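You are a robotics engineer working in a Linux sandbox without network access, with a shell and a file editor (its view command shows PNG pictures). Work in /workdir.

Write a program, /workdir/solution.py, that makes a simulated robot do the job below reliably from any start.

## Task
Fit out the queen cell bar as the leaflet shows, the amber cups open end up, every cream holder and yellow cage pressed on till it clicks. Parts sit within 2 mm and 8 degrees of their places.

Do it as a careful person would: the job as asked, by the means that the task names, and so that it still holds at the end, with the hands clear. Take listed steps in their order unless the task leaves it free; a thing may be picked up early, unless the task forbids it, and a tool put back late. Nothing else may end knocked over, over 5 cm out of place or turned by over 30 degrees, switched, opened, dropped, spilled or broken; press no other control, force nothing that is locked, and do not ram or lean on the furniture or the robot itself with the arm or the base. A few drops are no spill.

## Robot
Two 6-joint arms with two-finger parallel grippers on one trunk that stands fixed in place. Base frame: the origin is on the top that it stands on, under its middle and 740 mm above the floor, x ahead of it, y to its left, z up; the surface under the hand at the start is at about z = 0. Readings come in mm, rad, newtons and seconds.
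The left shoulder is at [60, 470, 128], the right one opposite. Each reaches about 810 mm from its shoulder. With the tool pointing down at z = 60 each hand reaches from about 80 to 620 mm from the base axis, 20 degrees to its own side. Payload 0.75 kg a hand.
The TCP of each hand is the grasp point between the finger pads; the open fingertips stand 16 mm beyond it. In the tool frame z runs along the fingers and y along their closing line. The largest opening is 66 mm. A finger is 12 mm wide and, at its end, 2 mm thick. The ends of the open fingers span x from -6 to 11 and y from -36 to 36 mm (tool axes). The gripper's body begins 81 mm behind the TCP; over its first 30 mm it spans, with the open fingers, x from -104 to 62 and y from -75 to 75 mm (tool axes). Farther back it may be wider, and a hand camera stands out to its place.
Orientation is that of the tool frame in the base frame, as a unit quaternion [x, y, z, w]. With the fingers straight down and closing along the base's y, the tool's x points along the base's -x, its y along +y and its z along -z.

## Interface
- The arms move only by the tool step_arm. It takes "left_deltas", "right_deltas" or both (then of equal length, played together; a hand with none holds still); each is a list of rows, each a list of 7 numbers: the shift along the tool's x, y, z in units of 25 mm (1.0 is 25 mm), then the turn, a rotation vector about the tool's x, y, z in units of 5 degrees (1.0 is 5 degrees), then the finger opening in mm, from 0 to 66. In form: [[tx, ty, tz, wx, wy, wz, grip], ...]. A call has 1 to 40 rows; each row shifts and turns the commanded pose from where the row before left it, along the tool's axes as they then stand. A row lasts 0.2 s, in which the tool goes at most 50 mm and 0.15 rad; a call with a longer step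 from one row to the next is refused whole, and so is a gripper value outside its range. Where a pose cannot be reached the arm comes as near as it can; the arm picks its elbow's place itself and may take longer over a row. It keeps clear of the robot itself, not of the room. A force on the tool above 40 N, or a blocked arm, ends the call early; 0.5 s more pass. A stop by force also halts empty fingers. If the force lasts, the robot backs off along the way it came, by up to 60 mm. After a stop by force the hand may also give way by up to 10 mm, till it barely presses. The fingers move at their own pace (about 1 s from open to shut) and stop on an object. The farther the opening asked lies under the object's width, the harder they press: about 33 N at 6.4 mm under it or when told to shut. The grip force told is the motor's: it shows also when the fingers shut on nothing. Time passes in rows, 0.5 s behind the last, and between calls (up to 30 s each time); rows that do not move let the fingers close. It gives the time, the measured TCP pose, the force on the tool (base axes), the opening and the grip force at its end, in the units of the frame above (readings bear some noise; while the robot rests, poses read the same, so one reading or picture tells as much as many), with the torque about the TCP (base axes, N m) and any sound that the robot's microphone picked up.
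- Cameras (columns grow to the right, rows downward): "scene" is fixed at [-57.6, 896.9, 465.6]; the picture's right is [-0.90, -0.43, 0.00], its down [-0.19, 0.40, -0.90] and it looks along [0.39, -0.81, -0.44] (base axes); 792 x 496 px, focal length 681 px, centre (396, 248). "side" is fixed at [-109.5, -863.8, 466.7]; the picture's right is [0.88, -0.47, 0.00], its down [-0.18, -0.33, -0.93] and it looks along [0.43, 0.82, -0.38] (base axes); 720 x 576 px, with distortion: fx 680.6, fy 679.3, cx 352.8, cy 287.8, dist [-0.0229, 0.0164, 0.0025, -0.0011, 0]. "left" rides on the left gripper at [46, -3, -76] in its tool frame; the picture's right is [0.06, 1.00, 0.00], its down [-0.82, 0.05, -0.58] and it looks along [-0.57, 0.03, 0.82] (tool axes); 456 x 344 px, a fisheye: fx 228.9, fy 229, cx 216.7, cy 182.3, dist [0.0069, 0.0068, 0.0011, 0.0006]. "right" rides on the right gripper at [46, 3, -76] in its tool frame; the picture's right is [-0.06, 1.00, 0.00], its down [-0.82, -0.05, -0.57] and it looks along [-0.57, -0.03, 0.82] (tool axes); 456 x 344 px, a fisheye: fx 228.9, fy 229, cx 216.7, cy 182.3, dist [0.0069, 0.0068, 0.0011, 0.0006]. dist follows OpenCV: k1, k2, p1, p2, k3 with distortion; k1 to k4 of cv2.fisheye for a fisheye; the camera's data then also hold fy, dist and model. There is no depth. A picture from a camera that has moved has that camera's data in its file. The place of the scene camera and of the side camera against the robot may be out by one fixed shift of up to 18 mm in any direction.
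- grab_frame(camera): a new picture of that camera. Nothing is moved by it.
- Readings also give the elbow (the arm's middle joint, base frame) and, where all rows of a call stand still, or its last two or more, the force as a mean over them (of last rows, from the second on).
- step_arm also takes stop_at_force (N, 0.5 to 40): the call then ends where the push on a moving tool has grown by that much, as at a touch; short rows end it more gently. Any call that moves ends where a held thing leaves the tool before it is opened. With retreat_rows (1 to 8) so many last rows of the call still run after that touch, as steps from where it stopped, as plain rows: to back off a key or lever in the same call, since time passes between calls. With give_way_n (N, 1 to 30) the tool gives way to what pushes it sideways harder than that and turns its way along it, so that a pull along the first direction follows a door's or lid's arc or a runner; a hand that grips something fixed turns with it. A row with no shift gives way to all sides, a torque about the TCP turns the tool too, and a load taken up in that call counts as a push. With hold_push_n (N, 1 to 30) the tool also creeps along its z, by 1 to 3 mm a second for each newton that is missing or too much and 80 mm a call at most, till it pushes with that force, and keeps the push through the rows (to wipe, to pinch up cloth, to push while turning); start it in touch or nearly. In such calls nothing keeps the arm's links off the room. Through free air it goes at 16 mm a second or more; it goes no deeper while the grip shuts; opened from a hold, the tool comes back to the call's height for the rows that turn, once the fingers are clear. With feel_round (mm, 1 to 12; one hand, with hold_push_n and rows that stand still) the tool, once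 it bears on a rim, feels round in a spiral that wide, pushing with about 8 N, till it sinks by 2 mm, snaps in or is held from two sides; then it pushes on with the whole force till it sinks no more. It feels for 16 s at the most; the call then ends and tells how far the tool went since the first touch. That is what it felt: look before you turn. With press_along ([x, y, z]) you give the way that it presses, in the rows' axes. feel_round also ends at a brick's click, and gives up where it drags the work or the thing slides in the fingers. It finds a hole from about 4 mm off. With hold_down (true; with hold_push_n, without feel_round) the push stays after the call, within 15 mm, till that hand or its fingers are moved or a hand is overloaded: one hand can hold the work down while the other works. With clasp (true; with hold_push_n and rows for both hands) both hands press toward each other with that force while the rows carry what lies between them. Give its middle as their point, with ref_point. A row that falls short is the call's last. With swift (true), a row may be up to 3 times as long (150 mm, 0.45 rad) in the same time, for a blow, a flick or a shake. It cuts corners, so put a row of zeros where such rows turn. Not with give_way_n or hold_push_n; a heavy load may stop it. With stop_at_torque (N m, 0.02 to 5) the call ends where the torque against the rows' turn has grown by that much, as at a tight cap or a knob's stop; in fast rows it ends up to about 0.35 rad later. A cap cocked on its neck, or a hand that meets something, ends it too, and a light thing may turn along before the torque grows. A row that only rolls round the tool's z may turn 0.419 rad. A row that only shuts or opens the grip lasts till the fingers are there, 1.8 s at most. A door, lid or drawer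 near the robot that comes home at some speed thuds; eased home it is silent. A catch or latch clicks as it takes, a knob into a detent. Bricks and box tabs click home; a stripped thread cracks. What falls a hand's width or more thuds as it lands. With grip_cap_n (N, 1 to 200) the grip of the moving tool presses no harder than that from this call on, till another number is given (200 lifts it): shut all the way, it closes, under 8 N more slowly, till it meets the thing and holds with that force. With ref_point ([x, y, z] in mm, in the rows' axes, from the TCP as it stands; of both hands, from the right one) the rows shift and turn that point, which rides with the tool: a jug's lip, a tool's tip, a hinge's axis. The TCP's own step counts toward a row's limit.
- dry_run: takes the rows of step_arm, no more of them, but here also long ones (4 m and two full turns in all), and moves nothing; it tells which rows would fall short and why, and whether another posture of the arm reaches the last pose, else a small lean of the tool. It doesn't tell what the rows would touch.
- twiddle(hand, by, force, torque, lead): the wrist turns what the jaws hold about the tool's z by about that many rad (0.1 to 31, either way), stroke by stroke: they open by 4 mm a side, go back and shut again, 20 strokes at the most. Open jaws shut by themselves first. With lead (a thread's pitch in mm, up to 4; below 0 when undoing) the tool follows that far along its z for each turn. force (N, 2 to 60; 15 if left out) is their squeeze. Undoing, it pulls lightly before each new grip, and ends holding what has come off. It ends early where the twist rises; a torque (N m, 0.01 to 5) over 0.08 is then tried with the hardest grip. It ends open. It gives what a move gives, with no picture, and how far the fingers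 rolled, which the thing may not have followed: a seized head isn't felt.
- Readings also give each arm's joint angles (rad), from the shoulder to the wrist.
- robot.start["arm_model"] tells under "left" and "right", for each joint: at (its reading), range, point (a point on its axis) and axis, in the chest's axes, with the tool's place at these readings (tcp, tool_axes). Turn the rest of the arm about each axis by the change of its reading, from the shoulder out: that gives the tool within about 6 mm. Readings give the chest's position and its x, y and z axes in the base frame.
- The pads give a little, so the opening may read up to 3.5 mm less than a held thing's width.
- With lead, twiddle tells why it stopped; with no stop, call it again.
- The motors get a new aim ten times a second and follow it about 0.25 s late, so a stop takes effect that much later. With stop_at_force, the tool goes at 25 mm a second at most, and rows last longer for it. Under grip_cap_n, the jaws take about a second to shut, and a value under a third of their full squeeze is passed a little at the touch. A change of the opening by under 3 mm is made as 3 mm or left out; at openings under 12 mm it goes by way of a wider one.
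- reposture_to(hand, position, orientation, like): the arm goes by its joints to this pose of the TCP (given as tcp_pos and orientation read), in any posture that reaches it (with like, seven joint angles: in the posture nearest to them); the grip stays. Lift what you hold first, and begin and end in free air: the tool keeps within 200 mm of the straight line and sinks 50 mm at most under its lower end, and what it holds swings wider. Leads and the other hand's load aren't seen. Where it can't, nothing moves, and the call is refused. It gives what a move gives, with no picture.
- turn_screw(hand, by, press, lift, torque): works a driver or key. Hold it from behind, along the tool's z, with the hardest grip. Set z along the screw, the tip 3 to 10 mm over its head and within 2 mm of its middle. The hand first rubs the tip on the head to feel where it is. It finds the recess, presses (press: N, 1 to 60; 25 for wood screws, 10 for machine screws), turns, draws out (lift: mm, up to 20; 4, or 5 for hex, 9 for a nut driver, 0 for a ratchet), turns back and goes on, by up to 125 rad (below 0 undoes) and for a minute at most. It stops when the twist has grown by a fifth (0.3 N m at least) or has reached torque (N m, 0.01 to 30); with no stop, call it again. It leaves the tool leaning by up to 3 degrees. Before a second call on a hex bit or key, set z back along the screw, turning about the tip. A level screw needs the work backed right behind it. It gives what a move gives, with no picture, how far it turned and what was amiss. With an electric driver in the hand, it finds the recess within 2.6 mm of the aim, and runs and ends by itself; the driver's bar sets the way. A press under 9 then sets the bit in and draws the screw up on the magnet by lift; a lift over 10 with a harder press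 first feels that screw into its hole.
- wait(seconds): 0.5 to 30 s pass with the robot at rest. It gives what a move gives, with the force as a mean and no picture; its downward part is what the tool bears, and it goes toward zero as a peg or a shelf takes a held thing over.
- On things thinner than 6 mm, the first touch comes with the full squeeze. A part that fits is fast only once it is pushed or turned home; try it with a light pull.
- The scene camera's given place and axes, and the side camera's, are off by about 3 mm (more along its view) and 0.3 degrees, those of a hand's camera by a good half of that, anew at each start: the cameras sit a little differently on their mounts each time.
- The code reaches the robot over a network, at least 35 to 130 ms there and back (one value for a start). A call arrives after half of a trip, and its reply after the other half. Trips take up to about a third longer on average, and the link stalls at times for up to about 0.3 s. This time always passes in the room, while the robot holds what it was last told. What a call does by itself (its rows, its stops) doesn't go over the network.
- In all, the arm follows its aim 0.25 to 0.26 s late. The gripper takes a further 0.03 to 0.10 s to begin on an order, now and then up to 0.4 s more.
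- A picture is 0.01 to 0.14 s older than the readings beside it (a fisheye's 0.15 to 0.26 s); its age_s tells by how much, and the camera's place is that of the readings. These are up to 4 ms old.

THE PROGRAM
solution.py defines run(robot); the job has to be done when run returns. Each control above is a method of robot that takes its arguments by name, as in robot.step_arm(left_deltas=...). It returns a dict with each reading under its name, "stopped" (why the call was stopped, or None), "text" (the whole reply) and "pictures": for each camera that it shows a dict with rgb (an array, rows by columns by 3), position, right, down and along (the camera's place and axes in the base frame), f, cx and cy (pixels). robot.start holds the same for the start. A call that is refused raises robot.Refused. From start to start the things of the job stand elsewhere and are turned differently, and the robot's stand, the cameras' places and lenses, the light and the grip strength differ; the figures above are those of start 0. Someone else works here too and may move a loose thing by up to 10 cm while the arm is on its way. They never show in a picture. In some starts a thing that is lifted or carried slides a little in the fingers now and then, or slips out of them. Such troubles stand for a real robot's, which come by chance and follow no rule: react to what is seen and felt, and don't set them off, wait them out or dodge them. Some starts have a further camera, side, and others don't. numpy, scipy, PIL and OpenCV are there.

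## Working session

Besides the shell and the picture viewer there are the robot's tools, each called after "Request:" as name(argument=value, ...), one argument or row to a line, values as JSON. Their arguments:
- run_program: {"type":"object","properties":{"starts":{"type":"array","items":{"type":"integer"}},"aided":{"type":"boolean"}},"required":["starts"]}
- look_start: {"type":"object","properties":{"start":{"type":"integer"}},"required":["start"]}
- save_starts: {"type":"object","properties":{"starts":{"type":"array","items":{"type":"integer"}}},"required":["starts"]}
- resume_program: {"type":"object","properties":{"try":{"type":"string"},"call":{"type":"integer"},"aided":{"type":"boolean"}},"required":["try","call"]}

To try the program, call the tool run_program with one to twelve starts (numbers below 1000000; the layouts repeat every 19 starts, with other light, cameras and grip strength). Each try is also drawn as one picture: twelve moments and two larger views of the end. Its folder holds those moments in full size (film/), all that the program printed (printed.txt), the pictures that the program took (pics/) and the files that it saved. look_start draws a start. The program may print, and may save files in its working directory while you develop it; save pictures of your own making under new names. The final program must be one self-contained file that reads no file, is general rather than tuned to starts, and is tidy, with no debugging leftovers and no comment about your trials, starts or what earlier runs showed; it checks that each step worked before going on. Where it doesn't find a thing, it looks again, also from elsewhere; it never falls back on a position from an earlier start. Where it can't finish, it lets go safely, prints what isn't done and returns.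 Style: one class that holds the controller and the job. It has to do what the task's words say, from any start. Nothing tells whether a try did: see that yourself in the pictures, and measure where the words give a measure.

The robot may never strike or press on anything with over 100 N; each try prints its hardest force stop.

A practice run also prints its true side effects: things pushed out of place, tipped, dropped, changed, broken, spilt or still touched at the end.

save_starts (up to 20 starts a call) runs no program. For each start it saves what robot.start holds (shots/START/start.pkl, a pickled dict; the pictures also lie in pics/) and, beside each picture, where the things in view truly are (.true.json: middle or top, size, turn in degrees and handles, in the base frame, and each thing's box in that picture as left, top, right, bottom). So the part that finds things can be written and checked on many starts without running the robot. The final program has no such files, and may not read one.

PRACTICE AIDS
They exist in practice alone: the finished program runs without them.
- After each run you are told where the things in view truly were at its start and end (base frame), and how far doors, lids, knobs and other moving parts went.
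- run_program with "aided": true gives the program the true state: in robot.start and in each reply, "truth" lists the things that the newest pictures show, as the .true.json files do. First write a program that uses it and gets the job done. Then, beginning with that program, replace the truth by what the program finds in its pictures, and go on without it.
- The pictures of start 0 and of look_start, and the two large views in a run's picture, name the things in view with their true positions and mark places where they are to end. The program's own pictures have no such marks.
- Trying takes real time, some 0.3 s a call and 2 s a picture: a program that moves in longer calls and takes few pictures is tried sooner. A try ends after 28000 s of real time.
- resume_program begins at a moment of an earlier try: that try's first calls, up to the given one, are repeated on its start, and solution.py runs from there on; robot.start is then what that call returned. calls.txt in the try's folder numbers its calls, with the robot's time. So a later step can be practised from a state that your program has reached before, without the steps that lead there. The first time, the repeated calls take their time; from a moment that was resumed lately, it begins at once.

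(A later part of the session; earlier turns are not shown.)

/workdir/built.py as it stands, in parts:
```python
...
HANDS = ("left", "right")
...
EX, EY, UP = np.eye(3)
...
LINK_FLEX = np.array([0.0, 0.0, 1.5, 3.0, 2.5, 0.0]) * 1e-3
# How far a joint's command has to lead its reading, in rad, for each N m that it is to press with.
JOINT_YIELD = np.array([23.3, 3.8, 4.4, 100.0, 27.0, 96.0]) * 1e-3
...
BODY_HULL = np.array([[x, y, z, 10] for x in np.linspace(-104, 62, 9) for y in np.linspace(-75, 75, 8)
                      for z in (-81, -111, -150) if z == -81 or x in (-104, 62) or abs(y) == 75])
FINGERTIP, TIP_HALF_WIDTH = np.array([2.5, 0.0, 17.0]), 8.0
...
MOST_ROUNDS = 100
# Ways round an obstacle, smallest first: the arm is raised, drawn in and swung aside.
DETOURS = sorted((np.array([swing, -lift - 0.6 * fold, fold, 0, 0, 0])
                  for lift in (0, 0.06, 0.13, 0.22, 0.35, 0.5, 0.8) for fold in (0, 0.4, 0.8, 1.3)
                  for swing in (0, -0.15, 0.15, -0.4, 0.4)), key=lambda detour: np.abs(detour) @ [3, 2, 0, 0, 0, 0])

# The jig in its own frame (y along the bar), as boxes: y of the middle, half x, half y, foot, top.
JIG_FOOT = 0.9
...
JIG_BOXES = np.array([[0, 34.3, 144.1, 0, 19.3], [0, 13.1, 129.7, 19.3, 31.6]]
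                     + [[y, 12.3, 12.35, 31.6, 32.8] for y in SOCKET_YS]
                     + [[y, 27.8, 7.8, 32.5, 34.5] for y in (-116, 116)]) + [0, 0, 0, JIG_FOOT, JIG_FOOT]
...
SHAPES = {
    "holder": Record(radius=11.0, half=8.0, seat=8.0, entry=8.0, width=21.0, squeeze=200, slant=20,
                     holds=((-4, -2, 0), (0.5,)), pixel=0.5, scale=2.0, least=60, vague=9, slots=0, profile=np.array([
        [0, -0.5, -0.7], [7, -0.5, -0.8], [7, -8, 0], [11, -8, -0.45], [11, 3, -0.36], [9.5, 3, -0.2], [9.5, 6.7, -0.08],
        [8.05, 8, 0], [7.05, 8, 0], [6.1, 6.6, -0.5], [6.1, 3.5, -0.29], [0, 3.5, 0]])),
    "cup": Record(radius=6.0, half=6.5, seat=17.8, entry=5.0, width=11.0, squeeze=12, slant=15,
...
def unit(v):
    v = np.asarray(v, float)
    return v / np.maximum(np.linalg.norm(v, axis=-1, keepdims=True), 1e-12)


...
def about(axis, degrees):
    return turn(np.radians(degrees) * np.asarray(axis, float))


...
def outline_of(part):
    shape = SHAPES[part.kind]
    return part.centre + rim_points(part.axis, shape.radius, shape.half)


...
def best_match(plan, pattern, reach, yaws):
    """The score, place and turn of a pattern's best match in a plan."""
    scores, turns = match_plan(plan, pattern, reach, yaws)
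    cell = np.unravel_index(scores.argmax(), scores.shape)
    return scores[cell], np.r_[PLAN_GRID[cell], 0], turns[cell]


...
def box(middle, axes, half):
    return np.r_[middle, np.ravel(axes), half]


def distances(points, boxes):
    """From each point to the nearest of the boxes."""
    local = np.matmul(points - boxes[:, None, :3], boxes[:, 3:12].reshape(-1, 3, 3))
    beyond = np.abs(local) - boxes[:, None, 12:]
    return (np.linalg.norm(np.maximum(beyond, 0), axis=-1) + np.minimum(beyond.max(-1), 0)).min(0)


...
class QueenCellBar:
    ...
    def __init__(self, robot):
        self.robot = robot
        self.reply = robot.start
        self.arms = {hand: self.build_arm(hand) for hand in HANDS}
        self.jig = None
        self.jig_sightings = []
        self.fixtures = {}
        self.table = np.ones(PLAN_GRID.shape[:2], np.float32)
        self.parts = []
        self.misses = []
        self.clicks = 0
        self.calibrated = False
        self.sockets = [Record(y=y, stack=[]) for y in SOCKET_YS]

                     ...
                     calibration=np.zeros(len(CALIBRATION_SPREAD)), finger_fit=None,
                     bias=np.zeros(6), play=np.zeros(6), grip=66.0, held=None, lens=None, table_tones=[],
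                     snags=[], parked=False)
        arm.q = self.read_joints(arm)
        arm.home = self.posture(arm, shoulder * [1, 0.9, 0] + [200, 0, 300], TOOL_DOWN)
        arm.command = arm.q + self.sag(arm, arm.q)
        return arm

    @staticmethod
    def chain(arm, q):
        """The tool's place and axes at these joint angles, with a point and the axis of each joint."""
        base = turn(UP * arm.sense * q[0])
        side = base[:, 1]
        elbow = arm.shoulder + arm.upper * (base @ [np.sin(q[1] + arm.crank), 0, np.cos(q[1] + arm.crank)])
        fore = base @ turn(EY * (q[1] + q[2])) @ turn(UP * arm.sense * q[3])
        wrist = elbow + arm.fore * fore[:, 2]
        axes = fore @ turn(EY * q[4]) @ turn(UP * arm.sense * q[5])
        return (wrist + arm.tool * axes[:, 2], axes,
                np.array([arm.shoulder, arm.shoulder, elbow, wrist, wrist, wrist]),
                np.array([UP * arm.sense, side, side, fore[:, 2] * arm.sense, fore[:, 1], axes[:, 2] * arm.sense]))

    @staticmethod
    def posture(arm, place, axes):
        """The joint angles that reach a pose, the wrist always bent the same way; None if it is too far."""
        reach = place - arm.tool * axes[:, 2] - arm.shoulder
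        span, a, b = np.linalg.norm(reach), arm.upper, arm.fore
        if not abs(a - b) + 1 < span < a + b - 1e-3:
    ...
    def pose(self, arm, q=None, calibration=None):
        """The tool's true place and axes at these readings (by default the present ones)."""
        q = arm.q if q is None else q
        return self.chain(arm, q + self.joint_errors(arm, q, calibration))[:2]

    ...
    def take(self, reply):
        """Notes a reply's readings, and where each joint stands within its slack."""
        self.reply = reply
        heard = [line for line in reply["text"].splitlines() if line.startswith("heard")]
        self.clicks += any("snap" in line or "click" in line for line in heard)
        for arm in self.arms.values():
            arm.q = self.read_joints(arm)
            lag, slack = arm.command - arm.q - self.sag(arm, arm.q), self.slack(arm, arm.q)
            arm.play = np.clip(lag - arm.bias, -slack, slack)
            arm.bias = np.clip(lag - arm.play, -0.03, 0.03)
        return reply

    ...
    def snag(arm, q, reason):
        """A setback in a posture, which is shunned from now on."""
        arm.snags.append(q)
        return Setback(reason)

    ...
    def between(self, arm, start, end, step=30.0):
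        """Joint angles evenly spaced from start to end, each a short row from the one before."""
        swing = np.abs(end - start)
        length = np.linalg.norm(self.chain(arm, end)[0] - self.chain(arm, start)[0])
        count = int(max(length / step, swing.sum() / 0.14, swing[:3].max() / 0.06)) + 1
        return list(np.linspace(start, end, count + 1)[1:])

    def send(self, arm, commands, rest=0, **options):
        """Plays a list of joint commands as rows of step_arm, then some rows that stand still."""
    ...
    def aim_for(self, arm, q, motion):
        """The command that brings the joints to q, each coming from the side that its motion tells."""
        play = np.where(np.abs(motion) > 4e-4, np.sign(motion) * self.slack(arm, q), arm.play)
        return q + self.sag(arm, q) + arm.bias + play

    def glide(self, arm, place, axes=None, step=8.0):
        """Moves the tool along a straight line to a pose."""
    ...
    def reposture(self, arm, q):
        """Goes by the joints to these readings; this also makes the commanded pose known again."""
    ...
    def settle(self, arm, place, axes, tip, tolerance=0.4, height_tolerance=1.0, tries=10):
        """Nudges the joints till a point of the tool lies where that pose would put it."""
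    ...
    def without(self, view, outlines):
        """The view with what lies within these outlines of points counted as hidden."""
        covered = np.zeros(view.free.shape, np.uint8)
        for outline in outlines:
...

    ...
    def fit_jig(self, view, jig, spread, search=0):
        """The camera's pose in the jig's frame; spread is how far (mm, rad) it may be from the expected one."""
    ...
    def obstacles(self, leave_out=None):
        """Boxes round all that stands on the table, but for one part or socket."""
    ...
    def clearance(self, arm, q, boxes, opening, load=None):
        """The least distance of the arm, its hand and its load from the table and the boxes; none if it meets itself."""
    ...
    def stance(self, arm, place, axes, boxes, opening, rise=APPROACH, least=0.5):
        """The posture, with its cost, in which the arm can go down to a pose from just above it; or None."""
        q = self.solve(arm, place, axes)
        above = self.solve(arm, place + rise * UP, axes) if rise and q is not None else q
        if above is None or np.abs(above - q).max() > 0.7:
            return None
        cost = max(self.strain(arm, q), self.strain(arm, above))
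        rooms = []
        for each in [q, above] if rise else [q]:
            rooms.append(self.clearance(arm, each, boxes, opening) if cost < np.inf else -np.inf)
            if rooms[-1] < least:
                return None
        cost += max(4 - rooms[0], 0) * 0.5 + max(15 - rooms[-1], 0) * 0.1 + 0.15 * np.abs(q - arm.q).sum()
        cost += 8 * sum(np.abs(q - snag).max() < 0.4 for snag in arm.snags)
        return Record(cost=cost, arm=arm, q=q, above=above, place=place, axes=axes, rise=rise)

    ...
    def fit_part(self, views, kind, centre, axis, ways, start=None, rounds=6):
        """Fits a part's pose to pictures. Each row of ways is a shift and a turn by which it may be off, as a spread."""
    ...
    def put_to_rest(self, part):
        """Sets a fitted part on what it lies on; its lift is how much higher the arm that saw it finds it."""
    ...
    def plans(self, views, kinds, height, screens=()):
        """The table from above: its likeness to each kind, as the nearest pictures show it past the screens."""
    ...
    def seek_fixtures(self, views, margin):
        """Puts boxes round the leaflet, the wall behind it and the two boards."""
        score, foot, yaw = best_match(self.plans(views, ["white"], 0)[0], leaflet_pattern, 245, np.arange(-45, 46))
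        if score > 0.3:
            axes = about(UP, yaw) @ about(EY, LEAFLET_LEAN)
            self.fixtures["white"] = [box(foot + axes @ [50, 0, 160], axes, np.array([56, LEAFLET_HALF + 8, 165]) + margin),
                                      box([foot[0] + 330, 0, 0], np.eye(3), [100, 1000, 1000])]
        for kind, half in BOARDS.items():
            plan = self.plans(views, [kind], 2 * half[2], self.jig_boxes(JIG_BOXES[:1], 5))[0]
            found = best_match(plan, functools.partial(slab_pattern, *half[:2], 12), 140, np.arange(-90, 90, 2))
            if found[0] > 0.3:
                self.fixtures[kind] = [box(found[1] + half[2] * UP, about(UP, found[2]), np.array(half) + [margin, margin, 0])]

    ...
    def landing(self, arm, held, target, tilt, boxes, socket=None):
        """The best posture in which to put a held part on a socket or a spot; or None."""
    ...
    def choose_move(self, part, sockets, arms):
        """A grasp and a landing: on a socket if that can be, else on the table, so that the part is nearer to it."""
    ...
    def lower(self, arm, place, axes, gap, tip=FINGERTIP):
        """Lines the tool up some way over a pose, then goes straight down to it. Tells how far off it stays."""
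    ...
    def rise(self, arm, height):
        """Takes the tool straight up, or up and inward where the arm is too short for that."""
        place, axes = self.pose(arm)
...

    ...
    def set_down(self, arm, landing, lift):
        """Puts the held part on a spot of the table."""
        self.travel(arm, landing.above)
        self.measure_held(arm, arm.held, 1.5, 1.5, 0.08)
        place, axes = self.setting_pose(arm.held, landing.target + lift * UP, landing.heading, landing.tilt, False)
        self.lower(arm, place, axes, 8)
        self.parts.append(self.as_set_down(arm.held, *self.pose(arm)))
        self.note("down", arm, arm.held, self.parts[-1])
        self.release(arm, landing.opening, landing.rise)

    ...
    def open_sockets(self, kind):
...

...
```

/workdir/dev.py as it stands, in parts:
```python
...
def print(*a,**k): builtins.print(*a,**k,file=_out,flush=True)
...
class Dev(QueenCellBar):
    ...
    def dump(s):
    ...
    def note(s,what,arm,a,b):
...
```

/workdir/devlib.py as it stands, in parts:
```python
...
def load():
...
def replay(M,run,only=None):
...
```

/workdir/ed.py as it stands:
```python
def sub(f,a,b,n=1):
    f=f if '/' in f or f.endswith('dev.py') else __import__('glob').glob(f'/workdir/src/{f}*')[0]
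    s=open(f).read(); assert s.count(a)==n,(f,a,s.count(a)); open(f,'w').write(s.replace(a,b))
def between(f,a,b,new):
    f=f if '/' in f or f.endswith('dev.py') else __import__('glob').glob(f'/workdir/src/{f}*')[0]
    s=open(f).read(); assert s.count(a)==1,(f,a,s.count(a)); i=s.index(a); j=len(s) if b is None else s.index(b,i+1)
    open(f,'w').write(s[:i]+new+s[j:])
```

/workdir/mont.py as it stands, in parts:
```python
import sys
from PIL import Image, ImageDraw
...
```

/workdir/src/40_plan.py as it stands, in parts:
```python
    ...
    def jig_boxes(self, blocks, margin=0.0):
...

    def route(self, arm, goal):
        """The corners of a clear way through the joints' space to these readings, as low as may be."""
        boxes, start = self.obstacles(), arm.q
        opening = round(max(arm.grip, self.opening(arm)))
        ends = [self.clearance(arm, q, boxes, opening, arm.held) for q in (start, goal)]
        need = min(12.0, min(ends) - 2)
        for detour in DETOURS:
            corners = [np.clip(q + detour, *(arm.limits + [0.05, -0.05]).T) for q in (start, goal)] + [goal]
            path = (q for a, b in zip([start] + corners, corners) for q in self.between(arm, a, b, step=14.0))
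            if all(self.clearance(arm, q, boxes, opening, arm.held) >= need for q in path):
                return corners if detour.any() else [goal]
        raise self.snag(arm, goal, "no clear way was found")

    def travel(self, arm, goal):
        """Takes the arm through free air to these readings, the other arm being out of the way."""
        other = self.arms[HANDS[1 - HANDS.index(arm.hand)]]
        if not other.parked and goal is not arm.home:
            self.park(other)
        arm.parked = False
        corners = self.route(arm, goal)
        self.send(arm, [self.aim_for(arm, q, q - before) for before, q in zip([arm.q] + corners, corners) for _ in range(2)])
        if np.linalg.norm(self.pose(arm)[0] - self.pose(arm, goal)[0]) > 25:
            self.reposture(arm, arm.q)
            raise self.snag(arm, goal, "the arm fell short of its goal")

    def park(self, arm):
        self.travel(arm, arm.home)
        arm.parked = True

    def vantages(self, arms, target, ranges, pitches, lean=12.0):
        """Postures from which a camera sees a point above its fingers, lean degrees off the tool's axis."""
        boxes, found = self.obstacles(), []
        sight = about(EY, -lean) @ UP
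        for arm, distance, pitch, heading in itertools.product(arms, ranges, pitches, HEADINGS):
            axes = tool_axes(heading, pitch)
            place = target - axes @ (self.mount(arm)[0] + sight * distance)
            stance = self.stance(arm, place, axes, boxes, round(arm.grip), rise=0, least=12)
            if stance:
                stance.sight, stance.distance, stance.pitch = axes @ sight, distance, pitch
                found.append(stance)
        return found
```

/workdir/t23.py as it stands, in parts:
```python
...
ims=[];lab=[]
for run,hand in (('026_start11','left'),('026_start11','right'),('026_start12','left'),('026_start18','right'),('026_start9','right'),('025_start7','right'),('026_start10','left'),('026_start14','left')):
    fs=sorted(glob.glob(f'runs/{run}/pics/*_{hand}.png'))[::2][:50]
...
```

```bash
cd /workdir && cat > t30.py <<'E'
from devlib import *
M=load()
for run,vi,kind in (('026_start18',126,'cup'),('026_start9',223,'cage')):
    J,V,L=replay(M,run,[vi]); J.fixtures=L['fixtures']; v=V[vi]; arm=v.arm; arm.q=v.q
    for k,st in zip(J.sockets,v.e['stacks']): k.stack=list(st)
    f=[n[1] for n in v.e['notes'] if n[0]=='fit'][-1]; J.put_to_rest(f); vars(f).update(doubt=1,known=True,promise=1); J.parts=[f]
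    J.table[:]=1
    g,l=J.choose_move(f,J.open_sockets(kind),[arm]); print(run,g.place,g.cost,'start',arm.q,'goal',g.above,'limits',arm.limits.T)
    boxes=J.obstacles(); op=round(g.opening)
    for op in (op,66):
      print(op,'ends',[J.clearance(arm,q,boxes,op) for q in (arm.q,g.above)])
      for d in M.DETOURS[:6]+M.DETOURS[20:140:30]:
        cs=[np.clip(q+d,*(arm.limits+[.05,-.05]).T) for q in (arm.q,g.above)]+[g.above]
        print(d[:3],[round(min(J.clearance(arm,q,boxes,op) for q in J.between(arm,a,b,14.))) for a,b in zip([arm.q]+cs,cs)])
E
python3 t30.py
```

```text
026_start18 [214.6  442.26  24.  ] 0.6760510448443755 start [-0.5  -0.34  2.56  0.46  1.3  -2.41] goal [ 0.16 -0.5   2.66  0.03  1.    0.2 ] limits [[-3.05 -1.82  0.03 -3.05 -1.83 -3.05]
 [ 3.05  1.22  3.11  3.05  2.2   3.05]]
27 ends [np.float64(12.048157335411258), np.float64(20.506169783602786)]
[0. 0. 0.] [12, -10, 21]
[ 0.   -0.06  0.  ] [11, -12, 21]
[ 0.   -0.13  0.  ] [10, -14, 18]
[ 0.   -0.22  0.  ] [10, -13, 16]
[-0.15  0.    0.  ] [10, -12, 15]
[0.15 0.   0.  ] [11, -13, 15]
[ 0.  -0.5  0. ] [10, 1, 10]
[-0.4  -0.22  0.  ] [-1, -14, 4]
[-0.15 -0.84  1.3 ] [-67, -72, -65]
[ 0.4  -0.78  1.3 ] [-69, -71, -64]
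66 ends [np.float64(12.048157335411258), np.float64(20.506169783602786)]
[0. 0. 0.] [12, -10, 21]
[ 0.   -0.06  0.  ] [11, -12, 21]
[ 0.   -0.13  0.  ] [10, -14, 18]
[ 0.   -0.22  0.  ] [10, -13, 16]
[-0.15  0.    0.  ] [10, -12, 15]
[0.15 0.   0.  ] [11, -13, 15]
[ 0.  -0.5  0. ] [10, 1, 10]
[-0.4  -0.22  0.  ] [-1, -14, 4]
[-0.15 -0.84  1.3 ] [-67, -72, -65]
[ 0.4  -0.78  1.3 ] [-69, -71, -64]
026_start9 [ 317.26 -500.22   20.34] 3.2865202846148325 start [-0.19 -0.52  2.68  0.15  0.54 -0.27] goal [-0.28 -0.36  2.62  0.37  0.59  2.39] limits [[-3.05 -1.82  0.03 -3.05 -1.83 -3.05]
 [ 3.05  1.22  3.11  3.05  2.2   3.05]]
37 ends [np.float64(35.27160650864327), np.float64(15.002232835904891)]
[0. 0. 0.] [35, 4, 15]
[ 0.   -0.06  0.  ] [42, 3, 14]
[ 0.   -0.13  0.  ] [45, 2, 13]
[ 0.   -0.22  0.  ] [48, -1, 10]
[-0.15  0.    0.  ] [33, -4, 15]
[0.15 0.   0.  ] [33, 8, 14]
[ 0.  -0.5  0. ] [48, 6, 7]
[-0.4  -0.22  0.  ] [38, -13, 3]
[-0.15 -0.84  1.3 ] [-45, -71, -65]
[ 0.4  -0.78  1.3 ] [-44, -71, -65]
66 ends [np.float64(40.96348081041654), np.float64(15.002232835904891)]
[0. 0. 0.] [41, 4, 15]
[ 0.   -0.06  0.  ] [48, 3, 14]
[ 0.   -0.13  0.  ] [49, 2, 13]
[ 0.   -0.22  0.  ] [48, -1, 10]
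[-0.15  0.    0.  ] [33, -4, 15]
[0.15 0.   0.  ] [33, 8, 14]
[ 0.  -0.5  0. ] [48, 6, 7]
[-0.4  -0.22  0.  ] [38, -13, 3]
[-0.15 -0.84  1.3 ] [-45, -71, -65]
[ 0.4  -0.78  1.3 ] [-44, -71, -65]
```

```bash
cd /workdir && cat > p1.py <<'E'
from ed import *
# boards
between('60','            plan = self.plans(views, [kind], 2 * half[2]','                self.fixtures[kind] = [box(found','''            board, table = self.plans(views, [kind, "table"], 2 * half[2], self.jig_boxes(JIG_BOXES[:1], 5))
            found = best_match(board - table, functools.partial(slab_pattern, *half[:2], 12), 140, np.arange(-90, 90, 2))
            if found[0] > 1.2:
''')
# detours
between('10','# Ways round an obstacle','# The jig in its own frame','''# Ways round an obstacle, smallest first: the arm is raised, drawn in or stretched out, and swung aside.
DETOURS = sorted((np.array([swing, -lift - 0.6 * fold, fold, 0, 0, 0])
                  for lift in (0, 0.06, 0.13, 0.22, 0.35, 0.5, 0.8) for fold in (0, -0.3, 0.4, -0.6, 0.8, 1.3)
                  for swing in (0, -0.15, 0.15, -0.4, 0.4)), key=lambda detour: np.abs(detour) @ [3, 2, 1, 0, 0, 0])

''')
between('40','    def route(self, arm, goal):','    def park(self, arm):','''    def route(self, arm, goal):
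        """The corners of a clear way through the joints' space to these readings, as low as may be."""
        boxes, ends = self.obstacles(), [arm.q, goal]
        opening = round(max(arm.grip, self.opening(arm)))
        rooms = np.array([self.clearance(arm, q, boxes, opening, arm.held) for q in ends])
        places = np.array([self.chain(arm, q)[0] for q in ends])

        def is_clear(start, end):
            for q in self.between(arm, start, end, step=14.0):
                need = rooms - 2 + 0.08 * np.linalg.norm(places - self.chain(arm, q)[0], axis=1)
                if self.clearance(arm, q, boxes, opening, arm.held) < min(12.0, *need):
                    return False
            return True

        if is_clear(*ends):
            return [goal]
        corners = ends
        for detour in DETOURS[1:]:
            exits = [np.clip(q + detour, *(arm.limits + [0.05, -0.05]).T) for q in ends]
            usable = [is_clear(*leg) for leg in zip(ends, exits)]
            corners = [new if use else old for new, use, old in zip(exits, usable, corners)]
            if any(usable) and is_clear(*corners):
                return [corner for corner, end in zip(corners, ends) if corner is not end] + [goal]
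        raise self.snag(arm, goal, "no clear way was found")

    def travel(self, arm, goal):
        """Takes the arm through free air to these readings, the other arm being out of the way."""
        other = self.arms[HANDS[1 - HANDS.index(arm.hand)]]
        if not other.parked and goal is not arm.home:
            self.park(other)
        arm.parked = False
        for _ in range(2):
            corners = self.route(arm, goal)
            self.send(arm, [self.aim_for(arm, q, q - before) for before, q in zip([arm.q] + corners, corners)])
            self.note("bias", arm, arm.bias, np.linalg.norm(self.pose(arm)[0] - self.pose(arm, goal)[0]))
            if np.abs(arm.bias).max() < MOST_BIAS:
                return
            self.reposture(arm, arm.q)
        raise self.snag(arm, goal, "the arm fell short of its goal")

''')
sub('20','np.clip(lag - arm.play, -0.03, 0.03)','np.clip(lag - arm.play, -MOST_BIAS, MOST_BIAS)')
sub('10','# How far a joint\'s command has to lead','''# A joint that is farther than this from where its command should put it has been held back.
MOST_BIAS = 0.03
# How far a joint's command has to lead''')
E
grep -n "for _ in range(2)\])" src/40_plan.py
```

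```text
104:        self.send(arm, [self.aim_for(arm, q, q - before) for before, q in zip([arm.q] + corners, corners) for _ in range(2)])
```

```bash
cd /workdir && python3 - <<'E'
s=open('p1.py').read()
s=s.replace("""            self.send(arm, [self.aim_for(arm, q, q - before) for before, q in zip([arm.q] + corners, corners)])
""","""            commands = [self.aim_for(arm, q, q - before) for before, q in zip([arm.q] + corners, corners)]
            self.send(arm, np.repeat(commands, 2, axis=0))
""")
s+='''
between('40','    def robot_boxes(self):','    def jig_boxes(','''+"'''"+'''    @staticmethod
    def stand_boxes(arm):
        return [box(arm.shoulder * [1, 1, 0], np.eye(3), half) for half in ([100, 100, 15], [62, 62, 165])]

    def robot_boxes(self):
        """Boxes round the robot's middle post and the stands of its arms."""
        post = [box([0, 0, 0], np.eye(3), [48, 48, 55]), box([0, 0, 70], np.eye(3), [33, 33, 60]),
                box([-75, 0, 330], about(EY, -20), [22, 22, 220])]
        return post + [each for arm in self.arms.values() for each in self.stand_boxes(arm)]

'''+"'''"+''')
sub('40','''+"'''"+'''        cost += 8 * sum(np.abs(q - snag).max() < 0.4 for snag in arm.snags)
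'''+"''','''"+'''        cost += 0.2 * max(42 - distances(place + BODY_HULL[:, :3] @ axes.T, np.array(self.stand_boxes(arm))).min(), 0)
        cost += 12 * sum(np.abs(q - snag).max() < 0.4 for snag in arm.snags)
'''+"'''"+''')
between('80','    def lower(self','    def rise(self','''+"'''"+'''    def lower(self, arm, place, axes, gap):
        """Lines the fingertips up some way over a pose, then goes straight down to it. Tells how far off they stay."""
        self.glide(arm, place + gap * UP, axes)
        error = self.settle(arm, place + gap * UP, axes, FINGERTIP, 0.7, 2.0, tries=6)
        if np.linalg.norm(error[:2]) > 2.5:
            raise self.snag(arm, arm.q, "the hand cannot be lined up")
        self.glide(arm, place + UP, axes, step=5)
        error = self.settle(arm, place, axes, FINGERTIP, 1.0, 0.8, tries=3)
        self.note("lower", arm, error, None)
        return np.linalg.norm(error)

'''+"'''"+''')
sub('80','''+"'''"+'''        self.lower(arm, place, axes, 8)
'''+"''','''"+'''        if self.lower(arm, place, axes, 8) > 10:
            raise self.snag(arm, landing.q, f"the {arm.held.kind} cannot be set down")
'''+"'''"+''')
'''
open('p1.py','w').write(s)
E
python3 p1.py && cat >> t30.py <<'E'
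    J.note=lambda *a:None
    arm.grip=g.opening; t=time.time(); print(J.route(arm,g.above),time.time()-t)
E
python3 t30.py | grep -v "^\[ *-\?0\.[0-9 ]* *-\?0" 
```

```text
026_start18 [214.6  442.26  24.  ] 2.974741547739636 start [-0.5  -0.34  2.56  0.46  1.3  -2.41] goal [ 0.16 -0.5   2.66  0.03  1.    0.2 ] limits [[-3.05 -1.82  0.03 -3.05 -1.83 -3.05]
 [ 3.05  1.22  3.11  3.05  2.2   3.05]]
27 ends [np.float64(12.048157335411258), np.float64(20.506169783602786)]
66 ends [np.float64(12.048157335411258), np.float64(20.506169783602786)]
[array([-0.5 , -0.38,  2.26,  0.46,  1.3 , -2.41]), array([ 0.16, -0.54,  2.36,  0.03,  1.  ,  0.2 ]), array([ 0.16, -0.5 ,  2.66,  0.03,  1.  ,  0.2 ])] 0.14183664321899414
026_start9 [ 316.47 -500.4    22.06] 6.467427458470747 start [-0.19 -0.52  2.68  0.15  0.54 -0.27] goal [-0.49 -0.4   2.84  1.43  0.53 -1.93] limits [[-3.05 -1.82  0.03 -3.05 -1.83 -3.05]
 [ 3.05  1.22  3.11  3.05  2.2   3.05]]
37 ends [np.float64(35.27160650864327), np.float64(15.514520409262182)]
66 ends [np.float64(40.96348081041654), np.float64(21.56968560123491)]
[array([-0.49, -0.4 ,  2.84,  1.43,  0.53, -1.93])] 0.043778181076049805
```

```bash
cd /workdir && for s in 0 10 16; do echo == $s; grep -B16 -A12 "does not sit" runs/026_start$s/out.txt | grep -v "heard" | cut -c1-230; done
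```

```text
== 0
[687 v141] move right lift 0.3 h80 p-0 op27 c0.4 lean 0 -> S-75 h0 tilt 0 c0.4
[690 v142] pregrasp shift [-0.5  0.2  0. ] sc 239 T[154  84   7] t0 d[ 2.4  5.5 -0.2]
[696 v143] held [-1.  -0.3 17. ] d [-3.3 -0.3 -0.3] lean 0.5/0.5 op 11.2 sc 120 sw3/133 T[153  81  28] t1 d[ 2.6  7.7 -4. ] lw[0.5 0.1 0.1]
[699 v144] held [-0.7 -0.4 16.4] d [ 0.3 -0.  -0.6] lean 0.5/0.5 op 11.2 sc 162 sw3/167 T[301 -75  87] t1 d[ 3.9  4.6 -3. ] 
[699 v144]    gap [ 2.3 -0.4 31.8] seat [302.9 -70.2  51.9] n124 sh0.70
[709 v145] held [-1.1 -0.2 16.9] d [-0.1  0.2 -0.1] lean 0.5/0.5 op 11.2 sc 117 sw0/110 T[299 -74  64] t0 d[ 4.1  4.4 -2.8] 
[709 v145]    gap [1.  0.3 8.8] seat [302.6 -70.2  52. ] n89 sh0.77
[713 v146] held [-1.3 -0.2 17.4] d [-0.3  0.2  0.3] lean 0.5/0.5 op 11.2 sc 114 sw0/114 T[298 -74  65] t0 d[ 4.9  4.2 -3.8] 
[713 v146]    gap [-0.2  0.8  9. ] seat [303.1 -70.4  51.8] n83 sh0.71
[726 v147] held [-0.6 -0.3 15.9] d [ 0.4  0.  -1.1] lean 0.5/0.5 op 11.2 sc 96 sw2/93 T[298 -76  65] t1 d[ 4.3  4.9 -2.3] 
[726 v147]    gap [-0.7 -0.9 10.7] seat [302.8 -70.4  51.7] n83 sh0.72
[739 v148] held [-1.4 -0.3 17.6] d [-0.4  0.   0.6] lean 0.5/0.5 op 11.2 sc 123 sw1/121 T[298 -75  63] t0 d[ 5.4  4.4 -3.9] 
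[739 v148]    gap [ 0.7 -0.3  6.7] seat [302.8 -70.4  51.8] n85 sh0.75
   press -1:-0.0,0.1,6.8/-1 0:0.3,0.3,-0.2/4
[758 v149] sits False [ 1.4 -0.7 -1.4] t21 sc 264 T[301 -75  53] t21 d[ 1.7  4.9 -1.3]
[761 v150] sits False [ 0.6 -0.5 -0. ] t21 sc 297 T[301 -75  53] t21 d[ 1.7  4.8 -1. ]
A cup does not sit right; it is taken up again.
[761 v150] SEATED cup -75.0 T[301 -75  53] t21 d[ 1.4  4.6 -1.5]

# [761 v150] t=1106 cup [302.4 -70.4  51.5] 2.00
[767 v152] ident right [303.3 -70.6  52.8] tilt 23 az -19 sc 387 lead 71 T[301 -75  53] t21 d[ 2.3  4.4 -0.2]
[767 v152] move right lift -5.3 h-19 p-0 op27 c0.4 lean -23 -> [ 156. -102.] h-20 tilt 0 c2.9
[770 v153] pregrasp shift [ 0.1 -0.1  0. ] sc 279 T[301 -75  53] t21 d[ 2.4  4.2 -0.2]
[782 v154] held [ 0.8 -0.3 17.2] d [-1.7 -0.3 -0.3] lean -22.7/-22.7 op 11.0 sc 216 sw1/220 T[299 -77  79] t21 d[ 3.9  4.3 -1.5] lw[ 0.  -0.6  0. ]
[785 v155] held [ 0.6 -0.3 17.8] d [-0.2  0.   0.6] lean -22.7/-22.7 op 11.0 sc 270 sw1/274 T[ 153 -105   41] t2 d[ 4.6  3.7 -2.9] 
[791 v155] down [ 156.  -101.9    6.5] [-0.  0.  1.] lw[ 0.  -0.1  1.4]

# [793 v155] t=1148 cup [ 156.  -101.9    6.5] 1.00
[799 v157] ident right [ 154.3 -101.     6.5] tilt 2 az -19 sc 592 lead 237 T[ 153 -106    7] t0 d[ 1.3  5.  -0.5]
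== 10
[791 v159] held [ 1.  -0.2 19. ] d [-0.7  0.   0.4] lean -0.3/-0.3 op 11.2 sc 135 sw0/137 T[199 -75  62] t1 d[ 2.4  0.3 -0.9] 
[791 v159] jig NOFIT
[791 v159]    gap [1.6 0.6 9.3] seat [200.3 -75.4  51.5] 
[796 v160] held [ 1.5 -0.4 18.2] d [-0.2 -0.2 -0.4] lean -0.3/-0.3 op 11.2 sc 115 sw1/113 T[198 -75  60] t1 d[ 1.  -0.4  0.3] 
[796 v160]    gap [-2.1 -0.4  9.1] seat [201.5 -74.9  51.2] n82 sh0.63
[803 v161] held [ 0.9 -0.3 19. ] d [-0.7 -0.1  0.3] lean -0.3/-0.3 op 11.2 sc 109 sw1/108 T[200 -75  60] t1 d[ 1.8  0.4 -1. ] 
[803 v161]    gap [0.7 0.2 8. ] seat [201.5 -74.9  51. ] n92 sh0.68
[810 v162] held [ 1.1 -0.3 18.6] d [-0.6 -0.1  0. ] lean -0.3/-0.3 op 11.2 sc 105 sw2/102 T[199 -75  60] t1 d[ 2.1  0.3 -0. ] 
[810 v162]    gap [-0.4 -0.   8.6] seat [201.7 -74.9  51.2] n84 sh0.63
   press -1:0.2,-1.0,9.6/-2 0:0.5,0.3,0.5/3
[823 v163] sits True [-0.2 -0.5  1. ] t1 sc 222 T[200 -75  51] t0 d[ 1.3  0.1 -0.3]
[823 v163] SEATED cup -75.0 T[200 -75  51] t0 d[ 0.3 -0.4  0.5]
[826 v164] sits True [ 0.4 -0.1  1.7] t5 sc 262 T[200 -75  51] t0 d[1.  0.  0.6]
[829 v165] sits True [ 1.4  0.1 -0.4] t6 sc 277 T[200 -25  52] t0 d[ 1.4  0.1 -0.9]
[832 v166] sits False [ 1.2 -0.1  0.1] t20 sc 261 T[201  25  53] t21 d[ 0.7 -0.  -2. ]
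[835 v167] sits False [ 1.1 -0.3  0.3] t21 sc 297 T[201  25  53] t21 d[ 0.5 -1.  -1.1]
A cup does not sit right; it is taken up again.
[838 v168] sits True [ 0.4  0.3 -0.4] t1 sc 358 T[200  75  51] t0 d[ 1.6 -1.   0.9]
[871 v178] survey ['white', 'green', 'brown'] cu200,24(2.00) ca354,-336(0.62) ca318,-420(0.57) ca324,-240(0.51) ca168,-159(0.35)
[874 v179] sits True [ 0.6 -0.5  0.3] t6 sc 287 T[200 -75  51] t0 d[ 0.2 -0.5  0.9]
[877 v180] sits True [ 0.6 -0.1 -0.7] t2 sc 310 T[200 -25  52] t0 d[ 0.9 -0.6 -0.4]
[880 v181] sits True [0.2 0.5 0.2] t4 sc 286 T[200  75  51] t0 d[ 0.8 -0.2  0.6]
[914 v191] survey ['white', 'green', 'brown'] cu200,24(2.00) ca354,-336(0.63) ca318,-420(0.57) ca321,-237(0.52) ca168,-159(0.36)

# [914 v191] t=1382 cup [200.7  24.6  51.5] 2.00
[920 v193] ident right [201.6  24.4  53.3] tilt 18 az -1 sc 580 lead 216 T[201  25  53] t21 d[ 0.6 -0.6  0.3]
[920 v193] move right lift -4.5 h-181 p-0 op27 c0.2 lean 18 -> [345.   6.] h140 tilt 0 c2.9
[923 v194] pregrasp shift [0.  0.1 0. ] sc 336 T[201  25  53] t21 d[ 0.6 -0.5  0.3]
[930 v195] held [ 0.3 -0.1 17. ] d [-2.1 -0.1 -0.4] lean 17.7/17.7 op 11.2 sc 255 sw6/302 T[202  22  83] t22 d[-1.7  0.2 -3.8] lw[0.1 0.  0.1]
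== 16
[539 v114] down [155.6 222.7   6.5] [-0.  0.  1.] lw[ 0.4 -0.7  0.4]

# [541 v114] t=961 cup [155.6 222.7   6.5] 1.00
[547 v116] ident left [158.5 222.7   6.4] tilt 1 az 107 sc 689 lead 291 T[156 224   7] t0 d[ 2.5 -1.3 -0.6]
[547 v116] move left lift -0.1 h-180 p-0 op27 c0.3 lean 0 -> S75 h-180 tilt 0 c0.6
[550 v117] pregrasp shift [-0.6 -0.   0. ] sc 388 T[156 224   7] t0 d[ 1.9 -1.3 -0.6]
[557 v118] held [ 1.7  0.3 17.9] d [-0.6  0.3 -0. ] lean -0.2/-0.2 op 11.0 sc 225 sw1/224 T[155 229  33] t1 d[ 1.3 -0.8 -1.7] lw[-0.3 -0.5 -0.4]
[560 v119] held [ 1.3  0.4 18.7] d [-0.4  0.2  0.8] lean -0.2/-0.2 op 11.0 sc 252 sw1/258 T[253 -24  86] t1 d[ 1.8 -0.1 -3.3] 
[560 v119]    gap [ 1.1 -0.1 31.1] seat [253.4 -25.9  51.5] n166 sh0.86
[570 v120] held [ 1.2  0.4 18.7] d [-0.5  0.1  0.8] lean -0.2/-0.2 op 11.0 sc 209 sw1/214 T[252 -23  64] t1 d[ 1.1 -0.5 -3. ] 
[570 v120]    gap [-0.5  0.5  9.4] seat [253.2 -26.   51.5] n133 sh0.91
[583 v121] held [ 2.   0.3 16.7] d [ 0.4  0.1 -1.2] lean -0.2/-0.2 op 11.0 sc 182 sw0/181 T[252 -24  63] t1 d[ 2.1  0.  -0.6] 
[583 v121]    gap [ 0.5 -0.1 10.4] seat [253.3 -25.8  51.7] n130 sh0.91
   press -1:-0.3,-0.4,7.3/-1 0:-0.1,0.5,2.0/10
[594 v122] sits False [-1.7  3.8 -1.1] t23 sc 183 T[250 -19  56] t0 d[ 3.2 -7.1 -4.5]
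[597 v123] sits False [-1.   3.7 -0.8] t25 sc 209 T[250 -19  56] t0 d[ 2.8 -7.2 -4.1]
A cup does not sit right; it is taken up again.
[597 v123] SEATED cup 75.0 T[250 -19  56] t0 d[ 3.4 -7.5 -4.5]

# [597 v123] t=1025 cup [253.4 -26.5  51.5] 2.00
[603 v125] ident left [253.2 -20.1  57.2] tilt 2 az 34 sc 677 lead 300 T[250 -19  56] t0 d[ 3.2 -1.1  1.2]
[603 v125] move left lift 1.0 h-120 p-0 op27 c0.3 lean 0 -> [156. 114.] h-120 tilt 0 c3.3
[606 v126] pregrasp shift [-0.2 -0.3  0. ] sc 409 T[250 -19  56] t0 d[ 3.  -1.5  1.2]
[621 v127] held [ 2.7  0.2 17.2] d [-0.   0.2  0.4] lean -0.0/-0.0 op 11.0 sc 220 sw2/223 T[249 -17  83] t1 d[ 2.5 -1.   1.7] lw[ 0.8 -0.2  0.7]
[624 v128] held [ 2.5  0.1 17.6] d [-0.2 -0.1  0.4] lean -0.0/-0.0 op 11.0 sc 274 sw0/275 T[153 117  35] t1 d[ 1.9 -1.5  1.5] 
[630 v128] down [156.  113.    6.5] [0. 0. 1.] lw[ 0.   0.9 -0.3]

# [632 v128] t=1073 cup [156.  113.    6.5] 1.00
[638 v130] ident left [155.5 114.5   6.5] tilt 1 az -124 sc 641 lead 290 T[154 116   7] t0 d[ 1.5 -1.5 -0.5]
```

```bash
cd /workdir && cat t24.py; echo ------; cat t26.py; echo -----; python3 - <<'E'
import pickle
L=pickle.load(open('runs/026_start0/log.pkl','rb'))
print(L['views'][145]['truth'][:30])
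E
```

```text
# close-up holder benchmark
from devlib import *
import importlib.util
def mod(path):
    sp=importlib.util.spec_from_file_location('m',path); m=importlib.util.module_from_spec(sp); sp.loader.exec_module(m); return m
name=sys.argv[1]; KIND=sys.argv[2] if len(sys.argv)>2 else 'holder'
open(f'/tmp/{name}.py','w').write(source()); M=mod(f'/tmp/{name}.py')
KN={'cream cup holder':'holder','amber cell cup':'cup','yellow roller cage':'cage'}
runs=sorted(r[5:] for r in glob.glob('runs/02[4-9]_start*')+glob.glob('runs/0[3-9]?_start*') if os.path.exists(r+'/log.pkl'))
seen=set(); R=[]
for run in runs[::-1]:
    st=run.split('start')[1]
    if st in seen: continue
    seen.add(st)
    L=pickle.load(open(f'runs/{run}/log.pkl','rb')); items=[]
    for i,e in enumerate(L['views']):
        for _,f in e['notes'][-1:]:
            T=[t for t in e['truth'] if KN.get(t['name'])==KIND and np.linalg.norm(t['centre']-f.centre)<12]
            if f.kind==KIND and T:
                items.append((i,f,T[0]))
                if e['tag']=='examine' and not L['views'][i-1]['notes']: items.append((i-1,f,T[0]))
    items=items[:44]
    J,V,L=replay(M,run,list(range(12))+[i for i,_,_ in items]); rng=np.random.default_rng(0)
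    for i,f,t in items:
        v=V[i]; ways=M.loose_ways(f.axis,2,2,0.03)
        g=J.fit_part([v],KIND,f.centre,f.axis,ways,rounds=3); false=-999
        if v.e['tag'] in('examine','pick'):
            c=f.centre+M.about(M.UP,rng.uniform(0,360))@M.EX*48
            if all(np.linalg.norm((np.array(t['centre'])-c)[:2])>38 for t in v.e['truth'] if KN.get(t['name'])==KIND):
                _,c,ax=max(J.seek_part(v,KIND,c,[M.UP,-M.UP,M.EX,M.EY],15),key=lambda m:m[0])
                false=J.fit_part([v],KIND,c,ax,M.loose_ways(ax,5,5,0.3),rounds=3).score
        R.append((run,i,v.e['tag'],g.score,false,*(g.centre-t['centre'])))
pickle.dump(R,open(f'/tmp/{name}.pkl','wb'))
for tag in ('examine','pick','measure_held','put_on'):
    s=np.array([r[3] for r in R if r[2]==tag]); f=np.array([r[4] for r in R if r[2]==tag and r[4]>-999])
    print(name,'%-13s n%d'%(tag,len(s)),'pcts 0,2,10,50',np.percentile(s,[0,2,10,50]).round(),'false 50,90,98,100',np.percentile(f,[50,90,98,100]).round() if len(f) else '')
print(' '.join('%s:%d:%.0f'%(r[0][2:].replace('_start','_'),r[1],r[3]) for r in sorted(R,key=lambda r:r[3])[:14]))
print('false',' '.join('%s:%d:%.0f'%(r[0][2:].replace('_start','_'),r[1],r[4]) for r in sorted(R,key=lambda r:-r[4])[:8]))
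------
import pickle,sys,numpy as np
np.set_printoptions(precision=2,suppress=True)
B=pickle.load(open(f'/tmp/{sys.argv[1]}.pkl','rb'))
for n in sys.argv[1:]:
    R=pickle.load(open(f'/tmp/{n}.pkl','rb'))
    for tag in ('examine','pick','measure_held'):
        D=[]
        for run in {r[0] for r in R}:
            d=np.array([r[5:] for r in R if r[0]==run and r[2]==tag]); D+=list(d-np.median(d,0)) if len(d) else []
        dd=np.array([np.array(r[5:])-b[5:] for r,b in zip(R,B) if r[2]==tag])
        print(n,tag,'mad',np.median(np.abs(D),0)*1.48,'vs base mean',dd.mean(0),'sd',dd.std(0))
-----
[{'name': 'amber cell cup', 'centre': [300.0, 26.0, 52.0], 'size': [12.0, 12.0, 13.0], 'yaw': -103.0, 'tilt': 3, 'foot_top_z': [45.0, 59.0]}, {'name': 'amber cell cup', 'centre': [299.0, -74.0, 64.0], 'size': [12.0, 12.0, 13.0], 'yaw': 120.0, 'tilt': 0, 'foot_top_z': [58.0, 71.0]}, {'name': 'amber cell cup', 'centre': [300.0, 75.0, 51.0], 'size': [12.0, 12.0, 13.0], 'yaw': 158.0, 'tilt': 0, 'foot_top_z': [45.0, 58.0]}, {'name': 'amber cell cup', 'centre': [300.0, -25.0, 52.0], 'size': [12.0, 12.0, 13.0], 'yaw': -143.0, 'tilt': 1, 'foot_top_z': [45.0, 58.0]}, {'name': 'cream cup holder', 'centre': [300.0, -25.0, 42.0], 'size': [22.0, 22.0, 16.0], 'yaw': 112.0, 'tilt': 1, 'foot_top_z': [34.0, 50.0]}, {'name': 'yellow roller cage', 'centre': [276.0, -359.0, 12.0], 'size': [23.0, 23.0, 68.0], 'yaw': 105.0, 'tilt': 90, 'foot_top_z': [0.0, 23.0]}, {'name': 'cream cup holder', 'centre': [300.0, 75.0, 42.0], 'size': [22.0, 22.0, 16.0], 'yaw': 166.0, 'tilt': 0, 'foot_top_z': [34.0, 49.0]}, {'name': 'yellow roller cage', 'centre': [422.0, -8.0, 12.0], 'size': [23.0, 23.0, 68.0], 'yaw': -56.0, 'tilt': 90, 'foot_top_z': [0.0, 23.0]}, {'name': 'cream cup holder', 'centre': [300.0, 25.0, 42.0],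 'size': [22.0, 22.0, 16.0], 'yaw': -42.0, 'tilt': 3, 'foot_top_z': [34.0, 51.0]}, {'name': 'yellow roller cage', 'centre': [443.0, -408.0, 12.0], 'size': [23.0, 23.0, 68.0], 'yaw': 53.0, 'tilt': 90, 'foot_top_z': [0.0, 23.0]}, {'name': 'cream cup holder', 'centre': [300.0, -75.0, 42.0], 'size': [22.0, 22.0, 16.0], 'yaw': -140.0, 'tilt': 1, 'foot_top_z': [34.0, 50.0]}, {'name': 'yellow roller cage', 'centre': [374.0, -464.0, 12.0], 'size': [23.0, 23.0, 68.0], 'yaw': -100.0, 'tilt': 90, 'foot_top_z': [0.0, 23.0]}, {'name': 'peg board', 'centre': [360.0, -300.0, 11.0], 'size': [200.0, 50.0, 22.0], 'yaw': -90.0, 'tilt': 0, 'foot_top_z': [0.0, 22.0]}, {'name': 'green parts board', 'centre': [283.0, 281.0, 3.0], 'size': [220.0, 120.0, 5.0], 'yaw': -100.0, 'tilt': 0, 'foot_top_z': [0.0, 5.0]}, {'name': 'leaflet', 'centre': [641.0, 43.0, 133.0], 'size': [420.0, 193.0, 265.0], 'yaw': -99.0, 'tilt': 0, 'foot_top_z': [0.0, 265.0]}]
```

```bash
cd /workdir && cat > t31.py <<'E'
# in-hand accuracy near the socket: logged vs free-depth fit
from devlib import *
M=load(); KIND=sys.argv[1]
KN={'cream cup holder':'holder','amber cell cup':'cup','yellow roller cage':'cage'}
runs=sorted(r[5:] for r in glob.glob('runs/02[4-9]_start*')+glob.glob('runs/0[3-9]?_start*') if os.path.exists(r+'/log.pkl'))
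seen=set(); R=[]; DATA=[]
for run in runs[::-1]:
    st=run.split('start')[1]
    if st in seen: continue
    L=pickle.load(open(f'runs/{run}/log.pkl','rb')); items=[]
    for i,e in enumerate(L['views']):
        if e['tag']!='measure_held' or not e['notes']: continue
        f=e['notes'][-1][1]
        T=[t for t in e['truth'] if KN.get(t['name'])==KIND and np.linalg.norm(t['centre']-f.centre)<16 and t['centre'][2]>M.PLATE_TOP+M.SHAPES[KIND].seat+5]
        if f.kind==KIND and T and abs(f.centre[0]-L['jig'][0])<12 and f.centre[2]<M.PLATE_TOP+M.SHAPES[KIND].seat+45: items.append((i,f,T[0]))
    if not items: continue
    seen.add(st)
    J,V,L=replay(M,run,list(range(12))+[i for i,_,_ in items]); j0=np.r_[np.round(L['jig'][:2]/25)*25,0]; out=[]
    for i,f,t in items:
        v=V[i]; e=v.e
        for k,s in zip(J.sockets,e['stacks']): k.stack=list(s)
        fit=J.fit_jig(J.without(v,[M.outline_of(f)]),J.jig,(2.0,0.01),5)
        if fit is None: continue
        tc=v.eye+v.axes@fit.axes.T@(np.array(t['centre'])-j0-fit.eye)
        place,axes=J.pose(v.arm,v.q); sight=M.unit(f.centre-v.eye)
        g=J.fit_part([v],KIND,f.centre,f.axis,np.c_[np.eye(3)*8,np.zeros((3,3))],rounds=12)
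        R.append((run,i,*((f.centre-tc)@axes),*((g.centre-tc)@axes),(f.centre-tc)@sight,(g.centre-tc)@sight,g.score)); out.append(R[-1][2:])
        DATA.append((run,i,tc,f))
    print(run,len(out),'mean',np.mean(out,0).round(1),'sd',np.std(out,0).round(1))
A=np.array([r[2:] for r in R]); print('ALL mean',A.mean(0),'\nsd',A.std(0))
pickle.dump(DATA,open(f'/tmp/held_{KIND}.pkl','wb'))
E
time python3 t31.py cup
```

```text
026_start9 10 mean [  0.6   0.1  -0.2   1.    0.1  -0.6  -0.5  -1.  241.9] sd [ 0.8  0.2  1.2  0.9  0.3  1.7  1.3  1.9 56.4]
026_start3 12 mean [ -0.2   0.1  -0.2  -0.1   0.2  -0.3  -0.1  -0.2 214.9] sd [ 0.9  0.4  1.1  1.2  0.4  1.7  1.3  2.  31.6]
026_start2 15 mean [ -0.8  -0.1   0.5  -0.2  -0.   -0.5   0.8  -0.4 172.8] sd [ 0.6  0.4  0.9  0.5  0.4  1.   1.   1.  35.7]
026_start18 11 mean [ -0.9   0.1   0.8  -0.5   0.2   0.3   1.2   0.5 184.2] sd [ 0.5  0.4  0.9  0.9  0.4  1.5  1.   1.8 38.5]
026_start17 14 mean [ -0.   -0.   -1.6   0.1   0.1  -1.6  -1.4  -1.5 199.1] sd [ 1.   0.3  1.2  1.   0.3  1.5  1.4  1.7 32.8]
026_start15 12 mean [ -0.7  -0.2  -0.4  -0.5  -0.1  -0.7  -0.1  -0.5 183.8] sd [ 1.   0.3  1.7  1.1  0.3  2.1  1.9  2.3 37.4]
026_start14 11 mean [  0.   -0.2  -1.2   0.1  -0.1  -0.9  -1.1  -0.8 200.6] sd [ 1.   0.3  2.1  1.1  0.3  2.1  2.3  2.4 44. ]
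026_start11 11 mean [ -0.5   0.2  -0.2  -0.4   0.3  -0.4  -0.   -0.2 193.8] sd [ 0.9  0.3  1.3  0.8  0.4  1.2  1.5  1.3 44.2]
026_start10 23 mean [ -0.7  -0.    0.1  -0.5  -0.    0.    0.4   0.2 200.9] sd [ 0.9  0.4  1.6  1.4  0.3  2.4  1.8  2.7 34.5]
026_start0 15 mean [ -1.3   0.    1.7  -1.3   0.    2.2   2.1   2.5 190.3] sd [ 0.7  0.4  1.5  0.8  0.4  1.8  1.6  1.9 43.2]
025_start8 11 mean [  0.5  -0.1  -1.1   1.   -0.   -2.1  -1.2  -2.3 237.6] sd [ 0.4  0.3  1.3  0.9  0.4  1.8  1.3  2.  51.5]
025_start7 11 mean [  0.1  -0.   -0.6   0.4   0.   -1.   -0.6  -1.1 226.4] sd [ 0.7  0.3  1.3  0.9  0.3  1.6  1.4  1.8 69. ]
025_start6 20 mean [  1.    0.1  -0.9   1.3   0.2  -1.2  -1.2  -1.6 229.7] sd [ 1.1  0.3  1.4  1.4  0.2  1.7  1.6  2.  99.7]
025_start5 14 mean [  0.5  -0.   -1.    1.2   0.   -2.1  -1.1  -2.4 248.1] sd [ 0.6  0.4  1.5  1.   0.4  1.9  1.5  2.1 64.3]
025_start4 9 mean [ -0.1  -0.   -0.8   0.    0.1  -1.   -0.7  -0.9 245.1] sd [ 0.5  0.3  0.7  0.7  0.3  1.3  0.8  1.4 47.6]
025_start13 14 mean [ -0.8  -0.1   0.3  -0.3  -0.1  -0.4   0.6  -0.3 239.7] sd [ 1.3  0.3  2.2  1.8  0.2  2.9  2.6  3.4 77.7]
025_start12 11 mean [ -0.1  -0.1  -0.3   0.7  -0.   -1.5  -0.2  -1.6 271.4] sd [ 0.9  0.3  0.7  1.1  0.3  1.6  0.9  1.8 48.8]
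024_start1 20 mean [  0.5   0.1  -1.    0.6   0.3  -1.9  -1.1  -2.  214.1] sd [ 1.   0.5  0.9  1.1  0.5  1.2  0.9  1.4 41.2]
ALL mean [ -0.15  -0.01  -0.33   0.14   0.06  -0.75  -0.24  -0.74 214.85] 
sd [ 1.1   0.37  1.6   1.32  0.38  2.08  1.81  2.37 59.76]
real	0m56.454s
user	0m52.782s
sys	0m3.005s
```

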